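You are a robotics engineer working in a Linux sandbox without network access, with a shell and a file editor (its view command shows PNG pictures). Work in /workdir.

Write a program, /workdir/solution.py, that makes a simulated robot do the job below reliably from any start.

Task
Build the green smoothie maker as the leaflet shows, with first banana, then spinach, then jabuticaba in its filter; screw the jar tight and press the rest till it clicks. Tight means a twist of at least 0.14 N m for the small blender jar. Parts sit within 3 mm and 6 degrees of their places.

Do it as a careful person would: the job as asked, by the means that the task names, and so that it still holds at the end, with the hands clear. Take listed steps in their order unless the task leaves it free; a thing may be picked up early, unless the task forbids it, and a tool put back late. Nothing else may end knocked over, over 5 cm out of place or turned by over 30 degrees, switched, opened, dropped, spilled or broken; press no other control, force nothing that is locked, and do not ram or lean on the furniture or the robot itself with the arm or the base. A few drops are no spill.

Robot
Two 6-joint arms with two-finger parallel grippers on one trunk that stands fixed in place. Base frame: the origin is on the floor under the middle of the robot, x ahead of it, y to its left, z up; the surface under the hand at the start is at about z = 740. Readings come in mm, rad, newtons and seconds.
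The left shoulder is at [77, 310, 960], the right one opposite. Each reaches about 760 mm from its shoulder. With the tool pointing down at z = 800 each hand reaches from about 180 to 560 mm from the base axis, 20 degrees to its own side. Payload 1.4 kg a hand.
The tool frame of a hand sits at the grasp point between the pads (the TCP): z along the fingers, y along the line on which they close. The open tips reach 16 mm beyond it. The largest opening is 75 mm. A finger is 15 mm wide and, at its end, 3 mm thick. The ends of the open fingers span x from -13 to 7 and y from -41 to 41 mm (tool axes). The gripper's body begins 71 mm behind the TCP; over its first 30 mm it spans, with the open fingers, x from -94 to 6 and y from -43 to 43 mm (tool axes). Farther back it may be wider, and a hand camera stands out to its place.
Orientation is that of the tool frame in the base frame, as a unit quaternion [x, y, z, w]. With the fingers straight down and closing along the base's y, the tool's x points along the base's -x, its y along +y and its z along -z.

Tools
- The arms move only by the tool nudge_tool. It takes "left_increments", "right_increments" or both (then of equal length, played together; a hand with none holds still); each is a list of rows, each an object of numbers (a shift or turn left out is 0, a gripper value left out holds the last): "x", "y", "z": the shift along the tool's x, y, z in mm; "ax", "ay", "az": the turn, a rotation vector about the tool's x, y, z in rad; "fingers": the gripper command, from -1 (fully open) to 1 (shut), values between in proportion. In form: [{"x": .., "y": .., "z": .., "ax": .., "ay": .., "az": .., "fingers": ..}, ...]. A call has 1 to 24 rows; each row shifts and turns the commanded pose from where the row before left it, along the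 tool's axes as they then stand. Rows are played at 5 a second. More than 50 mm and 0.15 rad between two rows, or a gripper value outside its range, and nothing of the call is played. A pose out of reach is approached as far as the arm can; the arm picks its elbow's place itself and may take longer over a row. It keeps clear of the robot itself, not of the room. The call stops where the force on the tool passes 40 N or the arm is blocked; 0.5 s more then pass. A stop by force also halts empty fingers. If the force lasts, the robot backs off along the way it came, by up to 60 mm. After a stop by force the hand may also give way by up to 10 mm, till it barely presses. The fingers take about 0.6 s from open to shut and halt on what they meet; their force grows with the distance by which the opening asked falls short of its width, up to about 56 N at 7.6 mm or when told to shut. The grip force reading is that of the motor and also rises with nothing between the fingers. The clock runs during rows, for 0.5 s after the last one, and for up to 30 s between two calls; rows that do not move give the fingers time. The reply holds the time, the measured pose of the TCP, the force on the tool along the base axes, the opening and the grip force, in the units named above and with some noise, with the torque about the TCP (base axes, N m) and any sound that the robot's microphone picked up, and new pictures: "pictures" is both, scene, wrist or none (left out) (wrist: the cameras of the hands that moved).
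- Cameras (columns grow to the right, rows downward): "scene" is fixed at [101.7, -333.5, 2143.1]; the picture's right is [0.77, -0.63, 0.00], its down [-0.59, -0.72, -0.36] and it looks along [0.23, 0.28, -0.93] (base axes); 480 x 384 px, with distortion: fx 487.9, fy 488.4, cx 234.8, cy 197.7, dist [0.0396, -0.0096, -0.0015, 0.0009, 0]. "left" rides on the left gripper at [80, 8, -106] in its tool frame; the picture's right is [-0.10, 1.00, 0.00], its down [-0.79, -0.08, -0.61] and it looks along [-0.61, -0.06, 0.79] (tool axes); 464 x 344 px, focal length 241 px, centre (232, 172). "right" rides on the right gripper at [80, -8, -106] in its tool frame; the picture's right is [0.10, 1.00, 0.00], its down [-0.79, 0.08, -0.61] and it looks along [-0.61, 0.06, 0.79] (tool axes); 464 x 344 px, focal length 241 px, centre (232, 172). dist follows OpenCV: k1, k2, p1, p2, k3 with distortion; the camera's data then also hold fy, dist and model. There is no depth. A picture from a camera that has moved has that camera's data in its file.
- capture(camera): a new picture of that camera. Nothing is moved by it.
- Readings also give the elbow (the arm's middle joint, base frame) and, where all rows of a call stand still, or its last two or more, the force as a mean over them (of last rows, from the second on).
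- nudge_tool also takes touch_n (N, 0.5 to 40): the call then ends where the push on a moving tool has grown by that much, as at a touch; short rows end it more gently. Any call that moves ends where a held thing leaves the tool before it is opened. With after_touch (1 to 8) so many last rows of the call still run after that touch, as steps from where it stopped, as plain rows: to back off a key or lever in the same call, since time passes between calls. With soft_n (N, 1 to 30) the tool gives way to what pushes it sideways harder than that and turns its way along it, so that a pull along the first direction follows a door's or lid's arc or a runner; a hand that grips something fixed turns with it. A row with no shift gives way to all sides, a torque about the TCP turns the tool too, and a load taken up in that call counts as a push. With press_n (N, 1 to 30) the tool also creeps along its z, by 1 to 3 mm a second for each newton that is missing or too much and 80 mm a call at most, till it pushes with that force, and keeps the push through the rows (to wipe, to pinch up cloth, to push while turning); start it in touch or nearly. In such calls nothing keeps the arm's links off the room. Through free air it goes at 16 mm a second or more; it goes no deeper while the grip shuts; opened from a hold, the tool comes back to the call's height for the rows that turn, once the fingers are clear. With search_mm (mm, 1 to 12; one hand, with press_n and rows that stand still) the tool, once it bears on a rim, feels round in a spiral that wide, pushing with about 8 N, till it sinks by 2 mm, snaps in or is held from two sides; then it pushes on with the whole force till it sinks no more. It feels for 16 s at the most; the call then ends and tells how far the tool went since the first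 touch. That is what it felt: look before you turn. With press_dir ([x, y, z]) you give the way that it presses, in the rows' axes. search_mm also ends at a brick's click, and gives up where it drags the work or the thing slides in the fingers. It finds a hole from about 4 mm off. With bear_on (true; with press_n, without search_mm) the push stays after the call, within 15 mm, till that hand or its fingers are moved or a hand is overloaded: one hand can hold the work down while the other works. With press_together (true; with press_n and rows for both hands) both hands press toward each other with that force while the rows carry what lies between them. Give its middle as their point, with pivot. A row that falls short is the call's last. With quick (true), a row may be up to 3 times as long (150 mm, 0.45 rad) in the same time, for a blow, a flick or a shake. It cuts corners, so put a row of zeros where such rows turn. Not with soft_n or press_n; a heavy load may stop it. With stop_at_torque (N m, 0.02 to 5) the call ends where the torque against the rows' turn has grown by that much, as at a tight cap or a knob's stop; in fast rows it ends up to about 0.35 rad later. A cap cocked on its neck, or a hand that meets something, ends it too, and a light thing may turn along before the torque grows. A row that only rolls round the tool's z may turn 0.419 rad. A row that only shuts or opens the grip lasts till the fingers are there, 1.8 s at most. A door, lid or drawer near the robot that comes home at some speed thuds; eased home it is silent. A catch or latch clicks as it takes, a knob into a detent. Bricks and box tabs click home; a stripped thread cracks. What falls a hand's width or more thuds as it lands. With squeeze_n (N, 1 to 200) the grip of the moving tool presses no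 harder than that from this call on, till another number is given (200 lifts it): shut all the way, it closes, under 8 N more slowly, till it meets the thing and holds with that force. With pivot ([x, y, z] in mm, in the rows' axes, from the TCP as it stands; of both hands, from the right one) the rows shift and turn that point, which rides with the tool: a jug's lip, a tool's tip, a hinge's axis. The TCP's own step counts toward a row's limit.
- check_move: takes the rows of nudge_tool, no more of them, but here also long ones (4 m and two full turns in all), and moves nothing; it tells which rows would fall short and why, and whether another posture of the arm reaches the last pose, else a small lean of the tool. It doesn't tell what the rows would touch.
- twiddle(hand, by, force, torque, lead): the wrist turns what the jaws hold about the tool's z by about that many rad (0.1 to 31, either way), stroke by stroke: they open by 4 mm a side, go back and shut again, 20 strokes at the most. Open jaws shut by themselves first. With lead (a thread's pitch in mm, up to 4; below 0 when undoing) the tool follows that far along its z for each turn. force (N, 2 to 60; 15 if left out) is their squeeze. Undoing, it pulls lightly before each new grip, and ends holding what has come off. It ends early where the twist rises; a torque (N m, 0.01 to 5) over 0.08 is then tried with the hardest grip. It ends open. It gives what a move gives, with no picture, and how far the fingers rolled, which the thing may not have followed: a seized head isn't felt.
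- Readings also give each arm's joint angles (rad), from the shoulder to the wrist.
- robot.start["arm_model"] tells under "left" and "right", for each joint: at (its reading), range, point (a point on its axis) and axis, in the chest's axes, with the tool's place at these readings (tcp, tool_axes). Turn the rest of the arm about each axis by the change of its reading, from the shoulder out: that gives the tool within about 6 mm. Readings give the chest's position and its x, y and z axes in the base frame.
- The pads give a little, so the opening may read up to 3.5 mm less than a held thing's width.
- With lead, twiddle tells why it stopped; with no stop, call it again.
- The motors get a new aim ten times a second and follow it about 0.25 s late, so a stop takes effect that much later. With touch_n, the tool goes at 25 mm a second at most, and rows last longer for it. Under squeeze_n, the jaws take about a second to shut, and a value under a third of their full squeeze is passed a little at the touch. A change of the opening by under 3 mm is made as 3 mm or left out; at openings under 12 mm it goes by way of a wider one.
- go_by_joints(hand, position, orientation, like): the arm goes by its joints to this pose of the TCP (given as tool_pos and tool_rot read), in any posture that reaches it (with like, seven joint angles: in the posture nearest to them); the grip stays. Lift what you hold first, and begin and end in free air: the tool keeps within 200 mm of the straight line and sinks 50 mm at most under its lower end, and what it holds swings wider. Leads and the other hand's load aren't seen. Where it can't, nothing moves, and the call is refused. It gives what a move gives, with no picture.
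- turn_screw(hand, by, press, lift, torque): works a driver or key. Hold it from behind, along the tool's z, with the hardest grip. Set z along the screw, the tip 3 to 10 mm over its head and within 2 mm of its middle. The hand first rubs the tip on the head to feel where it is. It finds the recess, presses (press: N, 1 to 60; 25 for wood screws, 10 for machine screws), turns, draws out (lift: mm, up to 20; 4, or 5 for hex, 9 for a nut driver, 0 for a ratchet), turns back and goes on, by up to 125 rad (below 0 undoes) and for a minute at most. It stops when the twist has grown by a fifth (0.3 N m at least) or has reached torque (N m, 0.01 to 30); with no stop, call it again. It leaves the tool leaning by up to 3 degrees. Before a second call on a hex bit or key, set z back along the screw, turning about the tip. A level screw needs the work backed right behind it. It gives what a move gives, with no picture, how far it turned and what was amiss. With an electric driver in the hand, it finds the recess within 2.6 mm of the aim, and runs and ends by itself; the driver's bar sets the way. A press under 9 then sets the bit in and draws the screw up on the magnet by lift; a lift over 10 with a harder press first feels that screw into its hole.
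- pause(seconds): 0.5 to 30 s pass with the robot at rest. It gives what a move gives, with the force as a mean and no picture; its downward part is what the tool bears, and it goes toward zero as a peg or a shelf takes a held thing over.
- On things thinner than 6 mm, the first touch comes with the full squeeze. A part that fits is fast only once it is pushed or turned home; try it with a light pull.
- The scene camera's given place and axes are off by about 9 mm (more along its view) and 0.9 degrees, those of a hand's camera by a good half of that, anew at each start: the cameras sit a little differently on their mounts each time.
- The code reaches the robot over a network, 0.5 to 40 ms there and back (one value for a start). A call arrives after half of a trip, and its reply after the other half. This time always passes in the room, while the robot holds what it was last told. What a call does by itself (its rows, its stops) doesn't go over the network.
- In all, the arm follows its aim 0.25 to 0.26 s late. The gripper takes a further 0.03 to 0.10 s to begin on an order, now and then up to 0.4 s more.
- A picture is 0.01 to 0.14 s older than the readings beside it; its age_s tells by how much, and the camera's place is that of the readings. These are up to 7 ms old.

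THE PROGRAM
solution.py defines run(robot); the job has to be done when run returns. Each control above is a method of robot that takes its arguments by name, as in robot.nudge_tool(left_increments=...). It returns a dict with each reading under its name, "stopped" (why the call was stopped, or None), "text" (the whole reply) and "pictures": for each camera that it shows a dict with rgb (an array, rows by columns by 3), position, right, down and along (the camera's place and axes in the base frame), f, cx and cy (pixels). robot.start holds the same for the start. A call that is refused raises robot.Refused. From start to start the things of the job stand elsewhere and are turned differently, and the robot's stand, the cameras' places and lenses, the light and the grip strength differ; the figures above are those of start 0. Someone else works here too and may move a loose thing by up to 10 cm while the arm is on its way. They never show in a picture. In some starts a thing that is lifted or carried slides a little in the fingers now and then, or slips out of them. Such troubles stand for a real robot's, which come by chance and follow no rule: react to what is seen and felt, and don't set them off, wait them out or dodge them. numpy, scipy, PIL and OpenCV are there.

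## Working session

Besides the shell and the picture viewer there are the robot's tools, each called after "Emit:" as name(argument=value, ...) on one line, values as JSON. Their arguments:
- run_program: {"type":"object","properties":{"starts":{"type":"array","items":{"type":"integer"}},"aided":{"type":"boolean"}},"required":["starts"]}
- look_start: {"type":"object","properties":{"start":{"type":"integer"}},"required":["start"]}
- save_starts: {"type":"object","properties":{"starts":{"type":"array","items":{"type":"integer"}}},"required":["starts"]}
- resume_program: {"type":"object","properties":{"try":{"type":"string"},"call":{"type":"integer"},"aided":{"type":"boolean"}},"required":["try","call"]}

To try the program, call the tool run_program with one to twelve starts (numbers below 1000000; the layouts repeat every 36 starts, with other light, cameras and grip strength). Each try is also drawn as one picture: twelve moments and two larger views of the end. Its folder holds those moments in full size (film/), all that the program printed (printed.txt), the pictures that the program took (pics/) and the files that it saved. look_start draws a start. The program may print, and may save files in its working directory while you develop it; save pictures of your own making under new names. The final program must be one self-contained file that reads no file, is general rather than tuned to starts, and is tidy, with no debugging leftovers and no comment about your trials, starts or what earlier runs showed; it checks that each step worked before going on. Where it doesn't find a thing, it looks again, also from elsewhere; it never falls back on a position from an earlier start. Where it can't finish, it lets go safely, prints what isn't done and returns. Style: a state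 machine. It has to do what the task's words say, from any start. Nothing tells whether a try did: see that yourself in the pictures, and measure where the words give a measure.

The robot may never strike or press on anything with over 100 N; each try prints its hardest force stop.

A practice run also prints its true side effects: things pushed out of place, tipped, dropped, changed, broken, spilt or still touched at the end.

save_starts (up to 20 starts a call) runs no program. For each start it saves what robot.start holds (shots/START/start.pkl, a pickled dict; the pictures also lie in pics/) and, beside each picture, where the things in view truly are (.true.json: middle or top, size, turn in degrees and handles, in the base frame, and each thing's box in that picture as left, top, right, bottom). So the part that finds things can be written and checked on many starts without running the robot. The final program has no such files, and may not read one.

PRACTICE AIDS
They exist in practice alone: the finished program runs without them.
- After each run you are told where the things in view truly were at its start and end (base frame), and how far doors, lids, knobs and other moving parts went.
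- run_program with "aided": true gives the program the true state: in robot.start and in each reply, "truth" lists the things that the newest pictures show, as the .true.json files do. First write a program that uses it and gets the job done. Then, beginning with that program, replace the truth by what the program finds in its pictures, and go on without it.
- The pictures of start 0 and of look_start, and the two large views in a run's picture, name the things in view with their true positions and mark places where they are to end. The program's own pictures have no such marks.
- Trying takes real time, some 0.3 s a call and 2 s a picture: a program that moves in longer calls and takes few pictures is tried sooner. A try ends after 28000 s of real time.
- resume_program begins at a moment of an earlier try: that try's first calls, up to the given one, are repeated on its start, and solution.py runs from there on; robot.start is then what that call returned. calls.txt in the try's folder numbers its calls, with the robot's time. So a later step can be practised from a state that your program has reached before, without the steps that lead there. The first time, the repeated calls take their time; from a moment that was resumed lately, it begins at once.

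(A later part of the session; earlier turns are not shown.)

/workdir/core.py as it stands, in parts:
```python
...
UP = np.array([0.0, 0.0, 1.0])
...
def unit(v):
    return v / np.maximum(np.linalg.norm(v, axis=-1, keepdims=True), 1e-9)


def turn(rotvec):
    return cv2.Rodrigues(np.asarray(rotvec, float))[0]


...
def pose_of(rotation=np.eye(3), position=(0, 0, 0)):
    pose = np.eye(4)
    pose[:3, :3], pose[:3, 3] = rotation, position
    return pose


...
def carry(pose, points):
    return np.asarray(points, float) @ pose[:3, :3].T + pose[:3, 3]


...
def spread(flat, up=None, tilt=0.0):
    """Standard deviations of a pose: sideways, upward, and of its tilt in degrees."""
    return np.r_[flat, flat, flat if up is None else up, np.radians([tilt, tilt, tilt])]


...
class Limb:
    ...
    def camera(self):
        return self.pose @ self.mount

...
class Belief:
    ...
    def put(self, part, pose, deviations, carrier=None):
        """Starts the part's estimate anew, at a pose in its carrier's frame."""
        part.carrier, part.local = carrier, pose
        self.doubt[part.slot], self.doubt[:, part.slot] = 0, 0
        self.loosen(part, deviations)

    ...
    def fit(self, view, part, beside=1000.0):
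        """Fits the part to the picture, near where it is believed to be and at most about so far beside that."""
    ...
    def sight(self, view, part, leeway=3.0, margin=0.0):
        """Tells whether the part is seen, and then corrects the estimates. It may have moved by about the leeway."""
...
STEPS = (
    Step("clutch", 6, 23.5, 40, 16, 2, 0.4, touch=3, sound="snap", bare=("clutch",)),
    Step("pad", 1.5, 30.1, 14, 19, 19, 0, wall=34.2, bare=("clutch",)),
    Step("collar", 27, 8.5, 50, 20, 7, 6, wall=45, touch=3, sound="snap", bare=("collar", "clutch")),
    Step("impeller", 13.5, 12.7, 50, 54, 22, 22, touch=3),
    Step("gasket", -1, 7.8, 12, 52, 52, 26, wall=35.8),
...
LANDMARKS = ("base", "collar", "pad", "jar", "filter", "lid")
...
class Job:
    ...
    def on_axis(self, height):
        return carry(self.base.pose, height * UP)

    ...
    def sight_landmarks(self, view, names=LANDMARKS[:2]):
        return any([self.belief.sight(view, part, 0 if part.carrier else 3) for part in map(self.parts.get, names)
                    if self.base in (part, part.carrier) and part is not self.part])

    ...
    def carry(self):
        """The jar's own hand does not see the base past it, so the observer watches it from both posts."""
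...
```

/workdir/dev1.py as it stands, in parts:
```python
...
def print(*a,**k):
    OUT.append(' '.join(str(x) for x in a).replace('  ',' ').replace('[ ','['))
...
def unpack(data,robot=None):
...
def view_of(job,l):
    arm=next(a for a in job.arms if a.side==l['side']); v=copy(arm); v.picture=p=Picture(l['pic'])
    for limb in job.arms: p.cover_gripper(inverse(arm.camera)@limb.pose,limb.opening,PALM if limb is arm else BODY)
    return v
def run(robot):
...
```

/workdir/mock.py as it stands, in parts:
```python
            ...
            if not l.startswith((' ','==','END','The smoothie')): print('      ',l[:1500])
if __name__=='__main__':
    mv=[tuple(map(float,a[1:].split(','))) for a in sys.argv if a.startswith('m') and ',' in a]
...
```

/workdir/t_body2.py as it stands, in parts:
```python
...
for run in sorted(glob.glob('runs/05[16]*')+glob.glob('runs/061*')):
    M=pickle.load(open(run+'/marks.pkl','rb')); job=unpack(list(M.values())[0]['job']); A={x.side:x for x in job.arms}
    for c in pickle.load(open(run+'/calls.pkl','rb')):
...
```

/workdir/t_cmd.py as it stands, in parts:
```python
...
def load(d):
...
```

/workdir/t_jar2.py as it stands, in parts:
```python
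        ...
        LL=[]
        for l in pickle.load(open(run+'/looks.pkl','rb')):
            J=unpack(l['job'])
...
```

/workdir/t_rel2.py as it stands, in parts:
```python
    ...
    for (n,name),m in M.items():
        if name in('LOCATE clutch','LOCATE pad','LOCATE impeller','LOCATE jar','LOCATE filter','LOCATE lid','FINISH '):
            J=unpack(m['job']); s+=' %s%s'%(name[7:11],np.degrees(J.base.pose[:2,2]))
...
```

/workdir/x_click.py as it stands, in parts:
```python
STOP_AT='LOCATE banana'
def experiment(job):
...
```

View /workdir/runs/069_start3635/film.png

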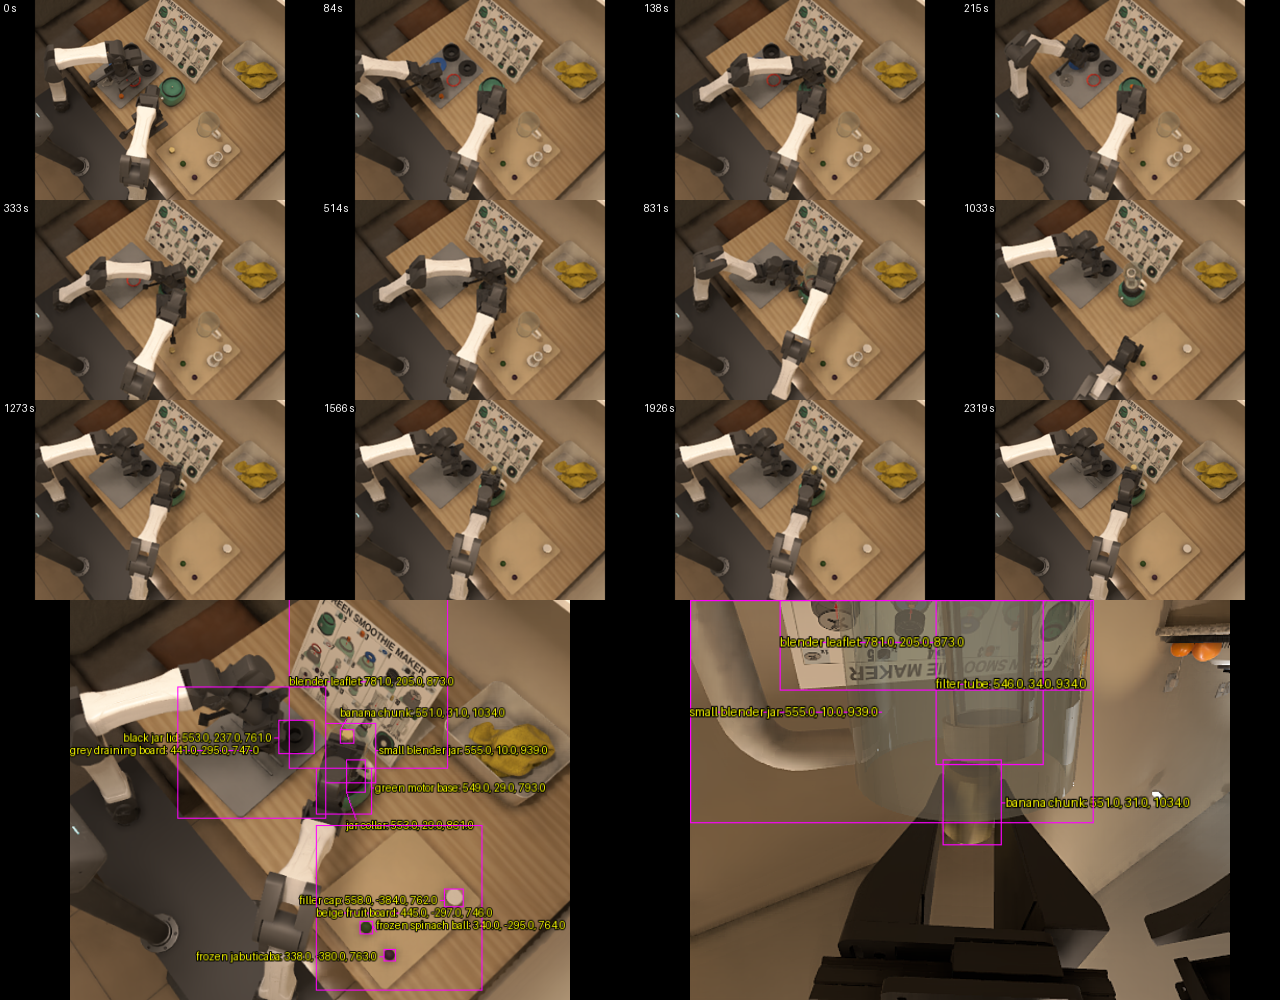

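View /workdir/v1.png

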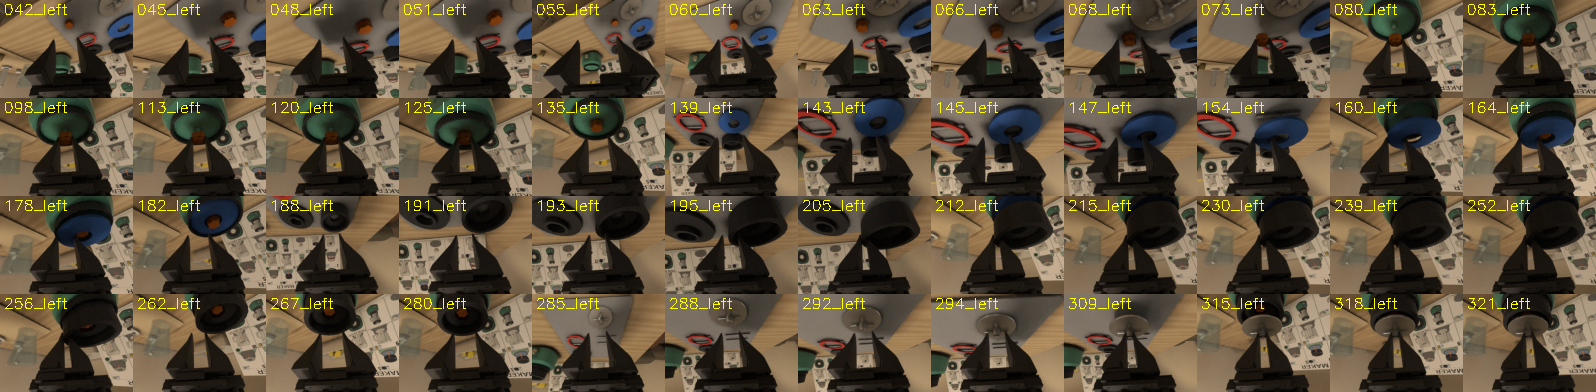

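View /workdir/v2.png

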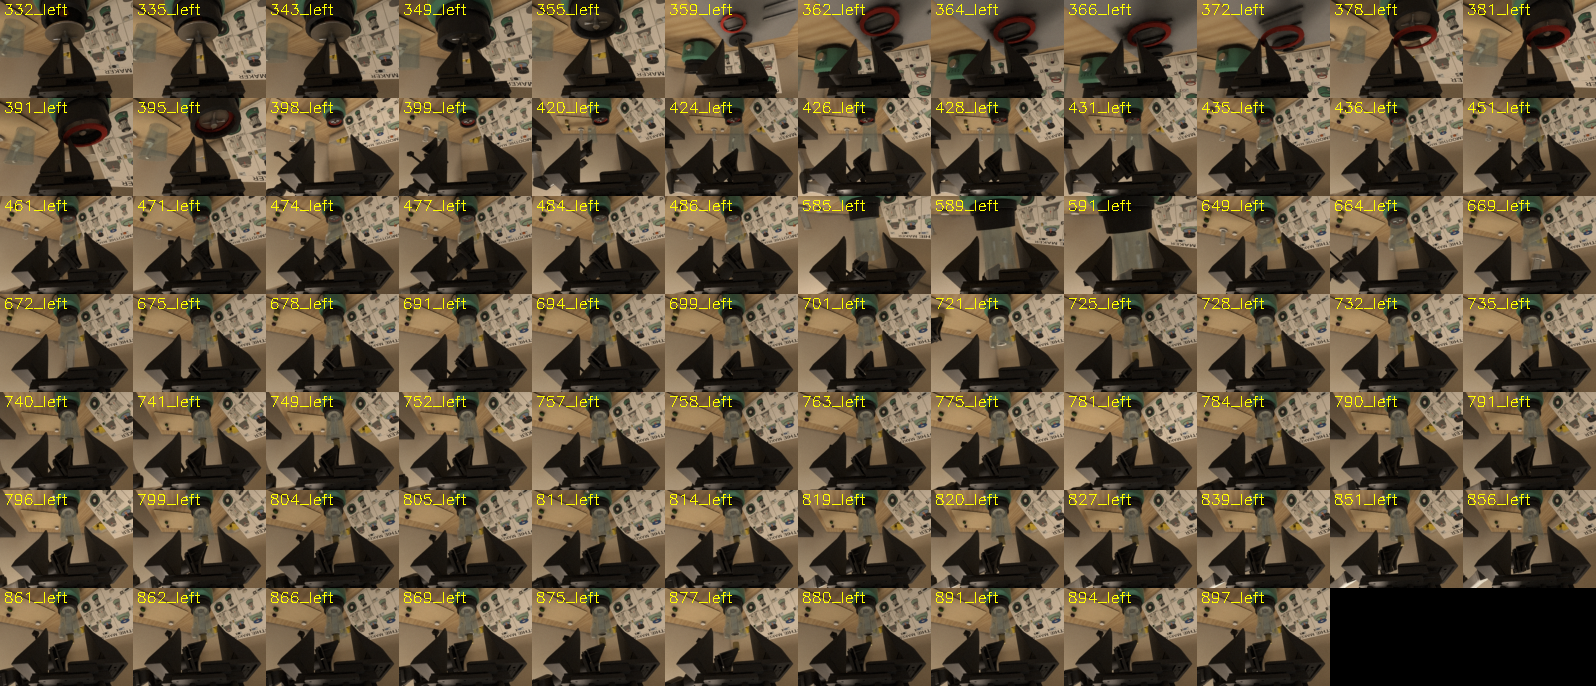

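```bash
cd /workdir && python3 - <<'E'
import cv2,glob,os,numpy as np
d='runs/069_start3635/pics/'
fs=sorted(glob.glob(d+'*.png'),key=lambda f:int(os.path.basename(f).split('_')[0]))
print([os.path.basename(f)[:-4] for f in fs if 640<int(os.path.basename(f).split('_')[0])<745])
names=['649_left','678_left','691_left','694_left','699_left','701_left','721_left','732_left','735_left','741_left']
ims=[]
for n in names:
    im=cv2.imread(d+n+'.png'); im=np.clip(im[0:200,200:350].astype(float)*1.6,0,255).astype(np.uint8); im=cv2.resize(im,None,fx=2.1,fy=2.1,interpolation=cv2.INTER_CUBIC); cv2.putText(im,n,(3,14),0,0.5,(0,255,255),1); ims.append(im)
cv2.imwrite('v1.png',np.vstack([np.hstack(ims[:5]),np.hstack(ims[5:])]))
E
for r in runs/069_*; do echo $r $(stat -c %y $r/solution.py | cut -c12-19) $(stat -c %y $r/film.png | cut -c12-19) $(stat -c %y $r/pics/$(ls -t $r/pics | tail -1) | cut -c12-19); done; sed -n 228,300p runs/069_start3635/calls.txt | tr '\n' ';'; sed -n 80,200p dev1.py
```

```text
['649_left', '652_right', '655_right', '657_right', '659_right', '663_right', '664_left', '669_left', '670_right', '672_left', '673_right', '675_left', '676_right', '678_left', '679_right', '691_left', '692_right', '694_left', '695_right', '699_left', '700_right', '701_left', '704_right', '708_right', '711_right', '713_right', '720_right', '721_left', '725_left', '726_right', '728_left', '729_right', '732_left', '733_right', '735_left', '736_right', '740_left', '741_left', '742_right']
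runs/069_start3601 06:20:34 00:00:00 00:00:00
runs/069_start3602 06:20:35 00:00:00 00:00:00
runs/069_start3605 06:21:26 00:00:00 00:00:00
runs/069_start3621 06:20:35 00:00:00 00:00:00
runs/069_start3623 06:21:27 00:00:00 00:00:00
runs/069_start3625 06:21:28 00:00:00 00:00:00
runs/069_start3627 06:20:34 00:00:00 00:00:00
runs/069_start3629 06:21:24 00:00:00 00:00:00
runs/069_start3631 06:21:01 00:00:00 00:00:00
runs/069_start3633 06:21:01 00:00:00 00:00:00
runs/069_start3634 06:21:01 00:00:00 00:00:00
runs/069_start3635 06:20:59 00:00:00 00:00:00
228 347.2 s nudge_tool;229 347.2 s capture;230 347.4 s capture;231 351.3 s nudge_tool;232 352.0 s nudge_tool;233 352.0 s capture;234 352.3 s capture;235 355.2 s nudge_tool;236 355.9 s nudge_tool;237 357.7 s nudge_tool;238 359.8 s nudge_tool;239 361.5 s nudge_tool;240 365.7 s nudge_tool;241 369.8 s nudge_tool;242 371.5 s nudge_tool;243 374.2 s nudge_tool;244 375.0 s nudge_tool;245 375.0 s capture;246 375.2 s capture;247 377.2 s nudge_tool;248 377.2 s capture;249 382.2 s nudge_tool;250 383.0 s nudge_tool;251 383.0 s capture;252 386.7 s nudge_tool;253 387.4 s nudge_tool;254 387.5 s capture;255 389.7 s nudge_tool;256 390.4 s nudge_tool;257 390.4 s capture;258 392.9 s nudge_tool;259 392.9 s capture;260 394.5 s nudge_tool;261 396.2 s nudge_tool;262 397.9 s nudge_tool;263 399.5 s nudge_tool;264 401.0 s nudge_tool;265 402.5 s nudge_tool;266 403.8 s nudge_tool;267 405.4 s nudge_tool;268 406.9 s nudge_tool;269 408.4 s nudge_tool;270 410.1 s nudge_tool;271 412.9 s nudge_tool;272 413.6 s nudge_tool;273 413.6 s capture;274 413.8 s capture;275 419.6 s nudge_tool;276 421.9 s nudge_tool;277 422.6 s nudge_tool;278 422.6 s capture;279 422.8 s capture;280 425.4 s nudge_tool;281 425.4 s capture;282 425.6 s capture;283 427.2 s nudge_tool;284 427.2 s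 capture;285 427.4 s capture;286 433.1 s nudge_tool;287 433.9 s nudge_tool;288 435.6 s nudge_tool;289 436.9 s nudge_tool;290 438.2 s nudge_tool;291 441.8 s nudge_tool;292 441.8 s capture;293 443.3 s nudge_tool;294 443.3 s capture;295 443.6 s capture;296 445.9 s nudge_tool;297 445.9 s capture;298 446.3 s capture;299 448.1 s nudge_tool;300 449.7 s nudge_tool;        LOOKS.append(dict(call=r.n,side=arm.side,pic=r.last,job=pack(DEV['job']),truth=dict(TRUTH))); return v
    @wrap(Arm,'go')
    def _(f,arm,*goals,**k):
        rec=dict(side=arm.side,state=DEV['job'].state.name,step=DEV['job'].todo[0].name if DEV['job'].todo else '',call=arm.robot.n,q0=arm.angles,m0=arm.motors,lag0=arm.lag,p0=arm.pose,goal=goals[-1],qg=arm.angles_for(goals[-1])[0],effort=arm.effort,pace=k.get('pace',35))
        f(arm,*goals,**k); rec.update(q1=arm.angles,m1=arm.motors,lag1=arm.lag,p1=arm.pose,call1=arm.robot.n); GOES.append(rec)
    @wrap(Belief,'fit')
    def _(f,B,view,part,**k):
        s=f(B,view,part,**k); DEV.setdefault('fits',[]).append(s); return s
    @wrap(Belief,'sight')
    def _(f,B,view,part,*a):
        DEV['fits']=[]; before=inverse(view.camera)@part.pose if part.found else None; ok=f(B,view,part,*a); F=DEV['fits']
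        if F:
            d=np.linalg.norm((inverse(view.camera)@part.pose)[:3,3]-before[:3,3])
            note('%s%s %.2f%s%s'%('' if ok else '-',part.name[:4],F[0].share,'/%.2f'%F[1].share if len(F)>1 and F[1].share>F[0].share+.05 else '','(%.0f)'%d if d>1.5 else ''))
        return ok
    @wrap(Belief,'search')
    def _(f,B,views,part,h):
        ok=f(B,views,part,h)
        if ok or len(views)>1 or part.found:
            e=part.foot-true_foot(part.name) if ok and part.name in TRUTH else None
            print('   search',part.name,len(views),ok,*(('err',e,'WRONG' if np.linalg.norm(e[:2])>35 else '') if e is not None else ()))
        return ok
    @wrap(Job,'watch')
    def _(f,job,**k):
        ok=f(job,**k); tell(job,job.step.name); return ok
    @wrap(Job,'plan_grip')
    def _(f,job):
        f(job); print('   grip swing %.2f pitch %d aside %.0f place swing %.2f'%(job.yaw-job.worker.toward(job.part.foot,job.aside),job.pitch,job.aside,job.swing)); tell(job,job.step.name)
    @wrap(Belief,'find_bearing')
    def _(f,B,views,part,rods,near=0.,within=np.pi):
        b=f(B,views,part,rods,near,within); print('   bearing',part.name,'near',round(np.degrees(near)),'->',round(np.degrees(wrapped(b))),'true',TRUTH.get(part.name,{}).get('yaw',0)-90*(part.name=='base')); return b
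    @wrap(Arm,'twist_about')
    def _(f,arm,p):
        t=f(arm,p); note('tw%.2f'%t); return t
    @wrap(Arm,'press')
    def _(f,arm,n):
        f(arm,n); print('   press',n,arm.side[0])
    @wrap(Picture,'darkening')
    def _(f,*a):
        t=f(*a); note('dark%.2f'%t); return t
    @wrap(Arm,'settle')
    def _(f,arm,point,goal,*a,**k):
        local=carry(inverse(arm.pose),point); n=arm.robot.n; R=turn(-arm.toward(goal)*UP); f(arm,point,goal,*a,**k); print('   settle',R@(point-goal),'->',R@(carry(arm.pose,local)-goal),arm.robot.n-n)
    @wrap(Job,'stroke')
    def _(f,job,angle):
        t=f(job,angle); job.observer.look() if globals().get('PEEK') else None; j,c=TRUTH.get('jar'),TRUTH.get('collar')
        print('   stroke %.0f pitch %d felt %s screwed %.0f handle %.0f stalled %d'%(np.degrees(angle),job.pitch,job.felt[:2],np.degrees(job.screwed),np.degrees(job.part.yaw),t),*(('true: jar',j['yaw'],'tilt',j['tilt'],j['foot_top_z'][0]-832,'coll',c['yaw'],c['foot_top_z'][0]-832,'base',TRUTH['base']['yaw']) if j and c else ())); return t
    def state(f,job):
        r=job.robot; name='%s %s'%(job.state.name,job.todo[0].name if job.todo else '')
        print('== %s #%d t%.0f try%d'%(name,r.n,r.t,job.tries)); MARKS[r.n,name]=dict(call=r.n,job=pack(job),truth=dict(TRUTH))
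        if name.strip()==globals().get('STOP_AT') or r.t>globals().get('STOP_T',1e9): return State.END
        s=f(job)
        if job.state is State.SURVEY:
            print('   '+' '.join('%s %s'%(n[:4],(p.foot-true_foot(n)).round().astype(int) if p.found and n in TRUTH else p.foot.round() if p.found else 'MISSING') for n,p in job.parts.items()))
        if job.state is State.GRASP and s is State.CARRY: print('   in hand',job.part.local[:3,3],'axis',job.part.local[:3,2]*57.3); tell(job,job.step.name)
        return s
    for st in State:
        if st is not State.END: wrap(Job,st.name.lower())(state)
PEEK=True
def view_of(job,l):
    arm=next(a for a in job.arms if a.side==l['side']); v=copy(arm); v.picture=p=Picture(l['pic'])
    for limb in job.arms: p.cover_gripper(inverse(arm.camera)@limb.pose,limb.opening,PALM if limb is arm else BODY)
    return v
def run(robot):
    r=Spy(robot); t0=time.perf_counter(); instrument()
    if 'SAVED' in globals():
        m=pickle.loads(base64.b64decode(SAVED)); TRUTH.update({**m['truth'],**TRUTH}); r.n=m['call']; job=unpack(m['job'],r)
        for a in job.arms: a.read(r.start)
    else: job=Job(r)
    DEV['job']=job
    try:
        if 'experiment' in globals(): experiment(job)
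        else: job.run()
    except Exception: print(traceback.format_exc())
    finally:
        print('END t%.0f calls %d looks %d real %.0f cpu %.0f'%(r.t,r.n,len(LOOKS),time.perf_counter()-t0,time.process_time()))
        if 'base' in TRUTH:
            for n,t in TRUTH.items(): print('  final',n,true_foot(n)-true_foot('base')*(n!='base'),'tilt',t['tilt'],'yaw',t['yaw'],'@',t['call'])
        if not globals().get('DRY'):
            pickle.dump(GOES,open('goes.pkl','wb')); pickle.dump(LOOKS,open('looks.pkl','wb')); pickle.dump(CALLS,open('calls.pkl','wb')); pickle.dump(MARKS,open('marks.pkl','wb')); open('log.txt','w').write('\n'.join(OUT)+'\n')
```

View /workdir/v1.png

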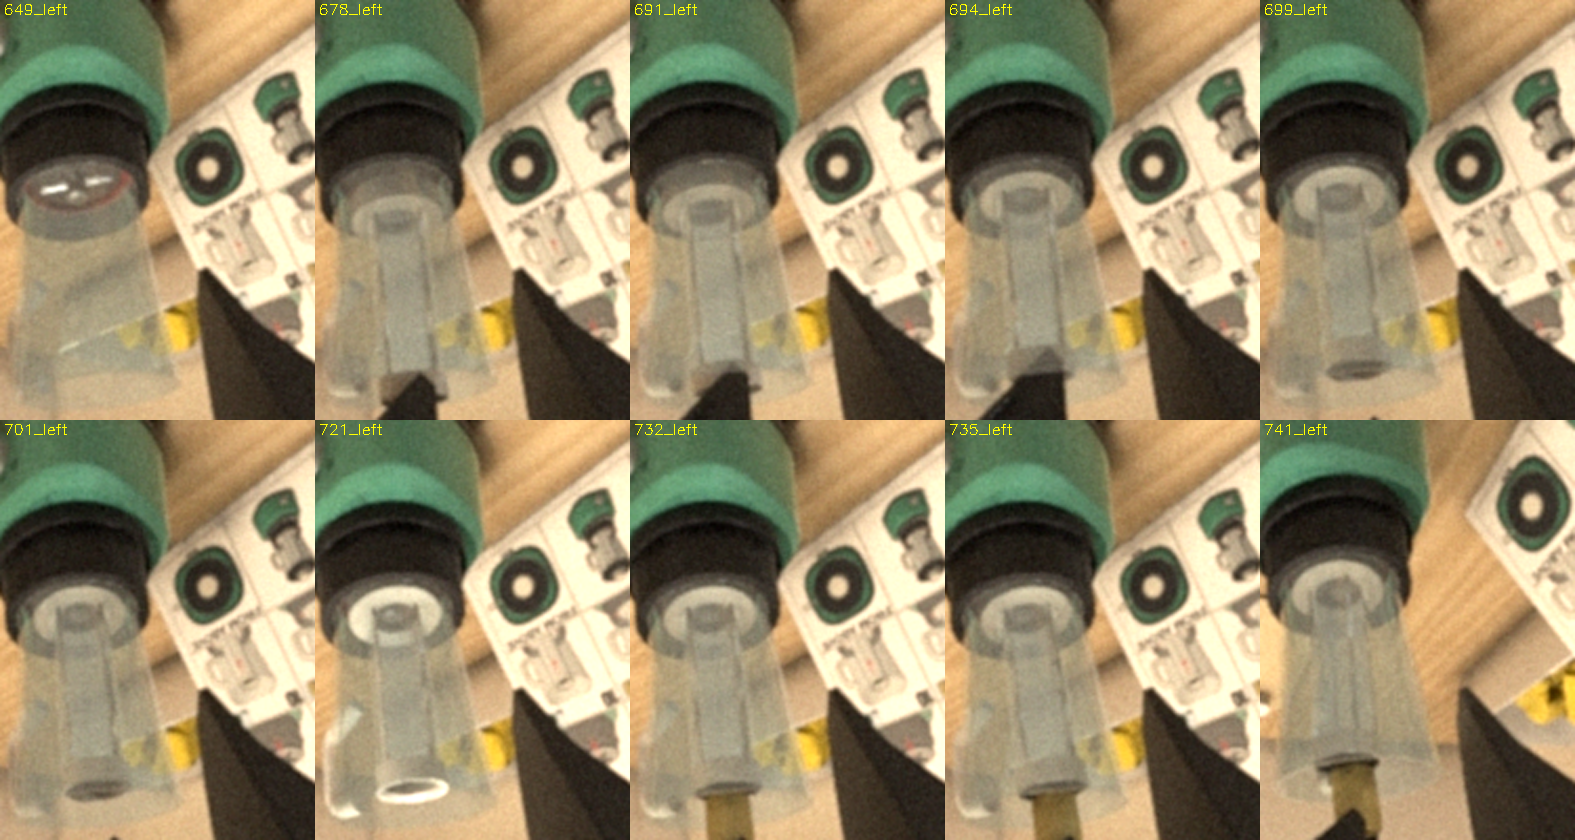

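```bash
cd /workdir && python3 - <<'E'
import cv2,glob,os,numpy as np
d='runs/069_start3635/pics/'
fs=sorted(glob.glob(d+'*_right.png'),key=lambda f:int(os.path.basename(f).split('_')[0]))
fs=[f for f in fs if 710<int(os.path.basename(f).split('_')[0])<830][:18]
ims=[]
for f in fs:
    im=cv2.imread(f); im=np.clip(im[30:250,150:320].astype(float)*1.6,0,255).astype(np.uint8); im=cv2.resize(im,None,fx=1.55,fy=1.55,interpolation=cv2.INTER_CUBIC); cv2.putText(im,os.path.basename(f)[:-4],(3,14),0,0.5,(0,255,255),1); ims.append(im)
while len(ims)%6: ims.append(ims[0]*0)
cv2.imwrite('v1.png',np.vstack([np.hstack(ims[i:i+6]) for i in range(0,len(ims),6)]))
E
for r in 067_start2880 067_start2883 067_start2884 067_start2886; do awk '/== INSERT banana/,/== CHECK banana/' runs/$r/log.txt | cut -c1-200 | head -24; done
```

```text
== INSERT banana #633 t1040 try0
 look174 #634 l: base 0.58 coll 0.57 jar 0.41 filt 0.41 bana 0.54/0.64(2)
 look175 #635 r: -jar 0.23 filt 0.33 bana 0.66/0.73
  banana est [1.1  0.5 169.6] tilt 0.3 | err [-0.5 -1.3 2.6] true tilt 2 yaw -69
  settle [1.3 -0.1 -1.4] -> [0.5 0.1 -1.5] 1
 look176 #637 l: base 0.57 coll 0.55 jar 0.43 filt 0.39 bana 0.63/0.70
 look177 #638 r: jar 0.28 filt 0.32 bana 0.67
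  banana est [0.1  0.6 170.1] tilt 0.4 | err [-0.5 -0.2 3.1] true tilt 2 yaw -69
 look178 #640 l: base 0.59 coll 0.58 jar 0.46 filt 0.38 bana 0.28/0.41(2)
 look179 #641 r: jar 0.28 filt 0.33 bana 0.56
  banana est [-1.  0.7 151.4] tilt 1.3 | err [-1.6 -0.1 1.4] true tilt 2 yaw -69
== RELEASE banana #641 t1048 try0
  #642 t1050 r f [2.4 0.9 1.4] w 41.9 gf 0.0 | heard: thud
== CHECK banana #644 t1053 try0
== INSERT banana #573 t908 try0
 look168 #574 l: base 0.68 coll 0.66 jar 0.49 filt 0.43 bana 0.74
 look169 #575 r: jar 0.26 filt 0.41 bana 0.85
  banana est [0.7 -1.3 170.9] tilt 0.8 | err [-0.4 -0.6 0.9] true tilt 1 yaw -83
  settle [-0.2 -1.5 -0.1] -> [-0.2 0.2 0.8] 7
 look170 #583 l: base 0.68 coll 0.65 jar 0.46 filt 0.44 bana 0.79
 look171 #584 r: jar 0.28 filt 0.45 bana 0.79
  banana est [-0.  0. 171.7] tilt 0.4 | err [-0.1 -0.3 0.7] true tilt 0 yaw -82
 look172 #586 l: base 0.68 coll 0.65 jar 0.48 filt 0.41 bana 0.59/0.71(3)
 look173 #587 r: jar 0.25 filt 0.41 bana 0.76(2)
  banana est [0.5  0.5 153.7] tilt 1.0 | err [0.4 -0.8 -0.3] true tilt 0 yaw -82
== RELEASE banana #587 t925 try0
  #588 t927 r f [1.7 1. 0.8] w 41.9 gf 0.0 | heard: thud
== CHECK banana #589 t929 try0
awk: fatal: cannot open file `runs/067_start2884/log.txt' for reading: No such file or directory
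awk: fatal: cannot open file `runs/067_start2886/log.txt' for reading: No such file or directory
```

View /workdir/v1.png

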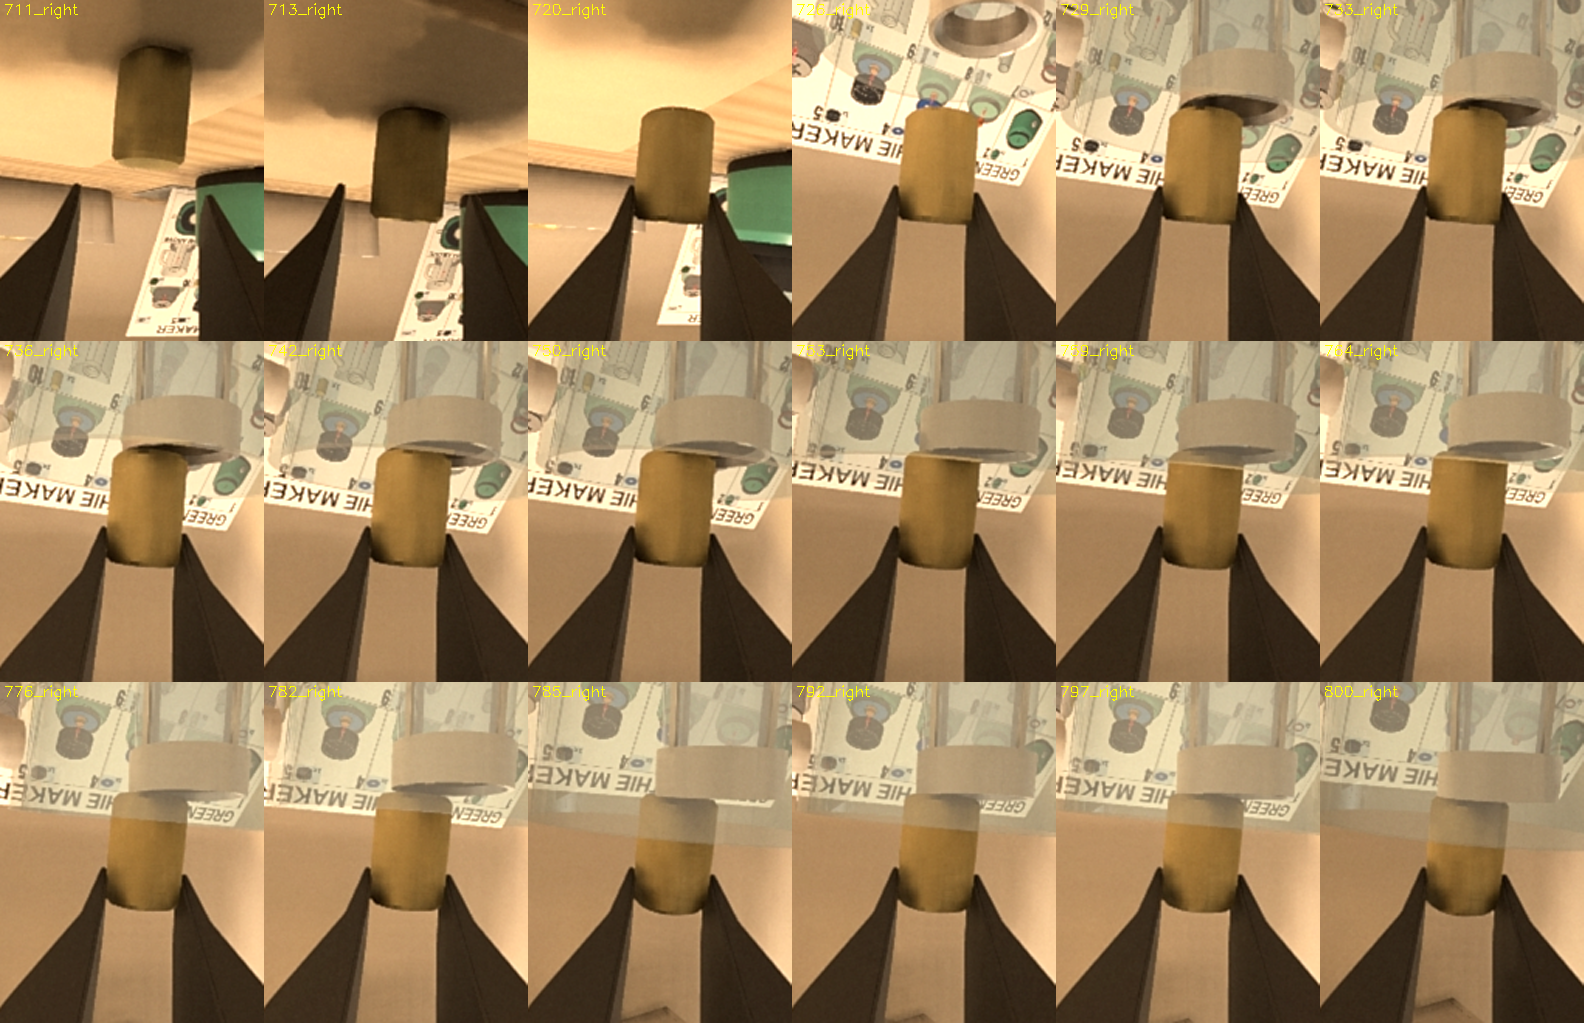

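```bash
cd /workdir && cat src/[a-z]_*.py dev1.py > devcore.py && cat > t_lean.py <<'E'
import sys,glob,pickle,numpy as np
from multiprocessing import Pool
import devcore as D
from devcore import *
def one(run):
    out=[]
    try: L=pickle.load(open(run+'/looks.pkl','rb')); M=pickle.load(open(run+'/marks.pkl','rb'))
    except Exception: return out
    ms=sorted(M); at=lambda name:[a for a,b in ms if b==name]
    if not at('LOCATE lid'): return out
    # views from the observer posts with the filter in place
    picks=[('L',next(l for l in L if l['side']=='left' and l['call']>at('LOCATE banana')[0])),('R',next(l for l in L if l['side']=='right' and l['call']>at('LOCATE lid')[0])),
           ('H',next(l for l in L if l['side']=='right' and l['call']>at('CARRY banana')[0]))]
    for tag,l in picks:
        res=[]
        for lean in (0,6,-6):
            job=unpack(l['job']); v=view_of(job,l); f=job.parts['filter']; B=job.belief
            job.todo=[s for s in STEPS if s.name=='filter']
            if tag!='H': job.sight_landmarks(v); job.sight_landmarks(v,LANDMARKS[2:])
            else: job.sight_landmarks(v); job.sight_landmarks(v,('jar',))
            way=unit((f.foot-v.camera[:3,3])*(1,1,0)); side=np.cross(UP,way)
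            B.put(f,pose_of(turn(np.radians(lean)*way),26*UP),spread(1.5,2,float(sys.argv[1])),job.base)
            s=B.fit(v,f); ok=B.sight(v,f,0)
            top=carry(f.pose,139*UP)-job.on_axis(165)
            res.append('%d %.2f s%5.1f a%5.1f z%4.1f'%(ok,s.share,top@side,top@way,top[2]))
        out.append('%s %s '%(run[5:],tag)+' | '.join(res))
    return out
if __name__=='__main__':
    import builtins
    with Pool(4) as p:
        R=[x for o in p.map(one,sorted(glob.glob('runs/067_*')+glob.glob('runs/065_*')[:6])) for x in o]
    for t in 'LRH':
        for x in R:
            if ' %s '%t in x: builtins.print(x)
E
nproc; time python3 t_lean.py 3.5
```

```text
2
065_start2184 L 1 0.48 s -0.8 a -0.0 z 0.1 | 1 0.48 s -1.0 a -0.0 z 0.1 | 1 0.48 s -0.6 a  0.0 z 0.1
065_start2186 L 1 0.44 s  2.1 a  0.3 z 0.3 | 1 0.44 s  2.0 a  0.3 z 0.2 | 1 0.44 s  2.3 a  0.2 z 0.3
065_start2187 L 1 0.47 s  0.4 a  0.6 z 0.4 | 1 0.47 s  0.3 a  0.6 z 0.4 | 1 0.47 s  0.6 a  0.6 z 0.4
065_start2189 L 1 0.39 s -0.4 a  1.0 z-0.1 | 1 0.39 s -0.6 a  1.0 z-0.1 | 1 0.39 s -0.2 a  1.1 z-0.1
065_start2190 L 1 0.45 s  0.2 a  0.7 z-0.1 | 1 0.45 s  0.0 a  0.7 z-0.1 | 1 0.45 s  0.4 a  0.8 z-0.2
065_start2887 L 1 0.45 s -1.0 a  0.4 z-0.1 | 1 0.45 s -1.1 a  0.3 z-0.1 | 1 0.45 s -0.9 a  0.4 z-0.1
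067_start1460 L 1 0.42 s  1.3 a  0.1 z-0.3 | 1 0.42 s  1.3 a  0.4 z-0.4 | 1 0.42 s  1.6 a  0.2 z-0.3
067_start2184 L 1 0.49 s  2.3 a  0.6 z 0.3 | 1 0.49 s  2.2 a  0.7 z 0.2 | 1 0.49 s  2.4 a  0.6 z 0.3
067_start2186 L 1 0.39 s -0.7 a -0.2 z-0.5 | 1 0.39 s -0.9 a -0.2 z-0.5 | 1 0.39 s -0.4 a -0.2 z-0.5
067_start2880 L 1 0.37 s -1.1 a  0.9 z 0.5 | 1 0.37 s -1.4 a  0.9 z 0.5 | 1 0.37 s -1.0 a  0.9 z 0.5
067_start2883 L 1 0.43 s -0.4 a  0.0 z 0.2 | 1 0.43 s -0.5 a  0.0 z 0.3 | 1 0.42 s -0.2 a  0.1 z 0.2
067_start2888 L 1 0.37 s  0.2 a  0.2 z-0.1 | 1 0.38 s -0.4 a  0.2 z-0.0 | 1 0.36 s  1.3 a  0.4 z-0.1
067_start389 L 1 0.45 s  0.2 a  0.4 z 0.3 | 1 0.45 s  0.0 a  0.4 z 0.3 | 1 0.44 s  0.4 a  0.5 z 0.3
067_start392 L 1 0.44 s -1.8 a -0.2 z-0.0 | 1 0.44 s -2.0 a -0.2 z 0.0 | 1 0.44 s -1.6 a -0.1 z-0.1
067_start724 L 1 0.43 s -1.7 a  0.0 z 0.0 | 1 0.44 s -1.9 a -0.1 z 0.1 | 1 0.44 s -1.6 a  0.1 z-0.0
067_start726 L 1 0.39 s  0.9 a  0.4 z-0.2 | 1 0.39 s  0.7 a  0.4 z-0.3 | 1 0.39 s  1.1 a  0.4 z-0.2
067_start728 L 1 0.37 s -2.3 a  1.0 z 0.2 | 1 0.38 s -2.4 a  0.9 z 0.3 | 1 0.38 s -1.9 a  1.0 z 0.2
065_start2184 R 1 0.42 s  0.6 a -0.6 z 0.2 | 1 0.42 s  0.2 a -1.3 z 0.3 | 1 0.41 s  0.4 a -2.2 z 0.5
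065_start2186 R 1 0.40 s -0.3 a  0.1 z 1.2 | 1 0.40 s -0.4 a  0.1 z 1.2 | 1 0.39 s -0.1 a  0.0 z 1.2
065_start2187 R 1 0.47 s -0.3 a -0.8 z 1.0 | 1 0.47 s -0.4 a -0.8 z 1.0 | 1 0.47 s -0.1 a -0.8 z 1.0
065_start2189 R 1 0.52 s  0.6 a -1.2 z 0.7 | 1 0.52 s  0.4 a -1.1 z 0.6 | 1 0.52 s  0.8 a -1.2 z 0.7
065_start2190 R 1 0.45 s  0.7 a -1.1 z 0.8 | 1 0.45 s  0.5 a -1.0 z 0.7 | 1 0.45 s  0.9 a -1.0 z 0.8
065_start2887 R 1 0.47 s  0.5 a -1.7 z 0.5 | 1 0.46 s  0.2 a -2.1 z 0.6 | 1 0.47 s  0.7 a -1.6 z 0.5
067_start1460 R 1 0.45 s  1.8 a -0.7 z 1.1 | 1 0.45 s  1.7 a -0.2 z 1.0 | 1 0.45 s  1.9 a -0.3 z 1.1
067_start2184 R 1 0.45 s -0.5 a -0.5 z 1.1 | 1 0.45 s -0.7 a -0.4 z 1.1 | 1 0.46 s -0.4 a -0.4 z 1.1
067_start2186 R 1 0.40 s  2.6 a -1.1 z 0.4 | 1 0.41 s  2.5 a -1.5 z 0.4 | 1 0.40 s  2.8 a -1.2 z 0.5
067_start2880 R 1 0.46 s -0.4 a -0.9 z 1.0 | 1 0.46 s -0.6 a -0.8 z 0.9 | 1 0.46 s -0.2 a -0.9 z 1.0
067_start2883 R 1 0.45 s  0.2 a -1.6 z 0.7 | 1 0.45 s -0.0 a -1.5 z 0.7 | 1 0.46 s  0.4 a -1.5 z 0.7
067_start2888 R 1 0.44 s  1.2 a -1.1 z 0.9 | 1 0.44 s  1.0 a -0.8 z 0.8 | 1 0.44 s  1.4 a -1.0 z 0.9
067_start389 R 1 0.53 s  0.0 a -1.2 z 0.7 | 1 0.53 s -0.1 a -1.2 z 0.7 | 1 0.53 s  0.2 a -1.2 z 0.7
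067_start392 R 1 0.43 s  1.7 a -2.2 z 0.6 | 1 0.41 s  1.5 a -3.0 z 0.6 | 1 0.43 s  2.0 a -2.1 z 0.6
067_start724 R 1 0.49 s  1.1 a -1.4 z 0.4 | 1 0.49 s  0.9 a -1.5 z 0.4 | 1 0.49 s  1.3 a -1.5 z 0.4
067_start726 R 1 0.47 s  1.2 a -2.1 z 1.2 | 1 0.47 s  1.0 a -2.3 z 1.2 | 1 0.47 s  1.4 a -2.0 z 1.3
067_start728 R 1 0.50 s  1.0 a -1.4 z-0.1 | 1 0.50 s  0.8 a -1.4 z-0.1 | 1 0.50 s  1.2 a -1.6 z-0.0
065_start2184 H 1 0.50 s -0.3 a -0.7 z-0.3 | 1 0.50 s -0.5 a -0.7 z-0.3 | 1 0.50 s -0.1 a -0.7 z-0.3
065_start2186 H 1 0.38 s -0.8 a  0.8 z 0.8 | 0 0.13 s-14.5 a -0.0 z-0.8 | 0 0.25 s 14.5 a -0.0 z-0.7
065_start2187 H 1 0.47 s -1.2 a  0.6 z 1.3 | 1 0.48 s -1.3 a  0.5 z 1.3 | 1 0.48 s -1.0 a  0.5 z 1.2
065_start2189 H 1 0.45 s -0.2 a -0.1 z 1.0 | 1 0.30 s -0.3 a  0.1 z 0.6 | 0 0.26 s 14.5 a -0.0 z-0.7
065_start2190 H 1 0.44 s  0.1 a -0.4 z 0.1 | 1 0.35 s -0.4 a  0.2 z-0.0 | 1 0.44 s  0.3 a -0.4 z 0.2
065_start2887 H 0 0.27 s  0.0 a  0.0 z 0.0 | 0 0.28 s-14.5 a -0.0 z-0.8 | 0 0.19 s 14.5 a -0.0 z-0.7
067_start1460 H 1 0.42 s  1.9 a -0.3 z 0.6 | 0 0.22 s-14.5 a -0.0 z-0.8 | 1 0.42 s  2.1 a -0.3 z 0.7
067_start2184 H 1 0.35 s -0.7 a  1.7 z 0.4 | 1 0.43 s -0.7 a  0.9 z 0.9 | 1 0.42 s -0.5 a  0.9 z 0.9
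067_start2186 H 0 0.17 s  0.0 a  0.0 z 0.0 | 0 0.18 s-14.5 a -0.0 z-0.8 | 1 0.43 s  1.8 a -0.9 z 0.7
067_start2880 H 1 0.41 s -1.9 a -1.1 z 0.6 | 1 0.41 s -2.1 a -1.1 z 0.6 | 1 0.41 s -1.7 a -1.1 z 0.6
067_start2883 H 1 0.39 s -1.5 a -0.7 z 0.5 | 1 0.42 s -1.8 a -0.5 z 0.5 | 1 0.42 s -1.4 a -0.5 z 0.4
067_start2888 H 1 0.42 s -0.4 a -1.0 z 0.3 | 1 0.42 s -0.6 a -1.0 z 0.2 | 1 0.43 s -0.2 a -1.0 z 0.2
067_start389 H 1 0.55 s -0.5 a -0.3 z 0.3 | 1 0.54 s -0.7 a -0.4 z 0.4 | 1 0.55 s -0.3 a -0.3 z 0.3
067_start392 H 1 0.45 s -0.0 a -1.6 z 0.6 | 1 0.44 s -0.2 a -1.5 z 0.6 | 1 0.44 s  0.1 a -1.6 z 0.6
067_start724 H 1 0.46 s  0.4 a -0.9 z 0.5 | 0 0.22 s-14.5 a -0.0 z-0.8 | 1 0.46 s  0.5 a -0.9 z 0.5
067_start726 H 1 0.33 s  0.9 a -0.9 z 1.2 | 0 0.27 s-14.5 a -0.0 z-0.9 | 0 0.27 s 14.5 a -0.0 z-0.6
067_start728 H 0 0.50 s  0.0 a  0.0 z 0.0 | 0 0.49 s-14.5 a -0.0 z-0.8 | 0 0.31 s 14.5 a -0.0 z-0.7
real	0m41.320s
user	1m14.881s
sys	0m3.397s
```

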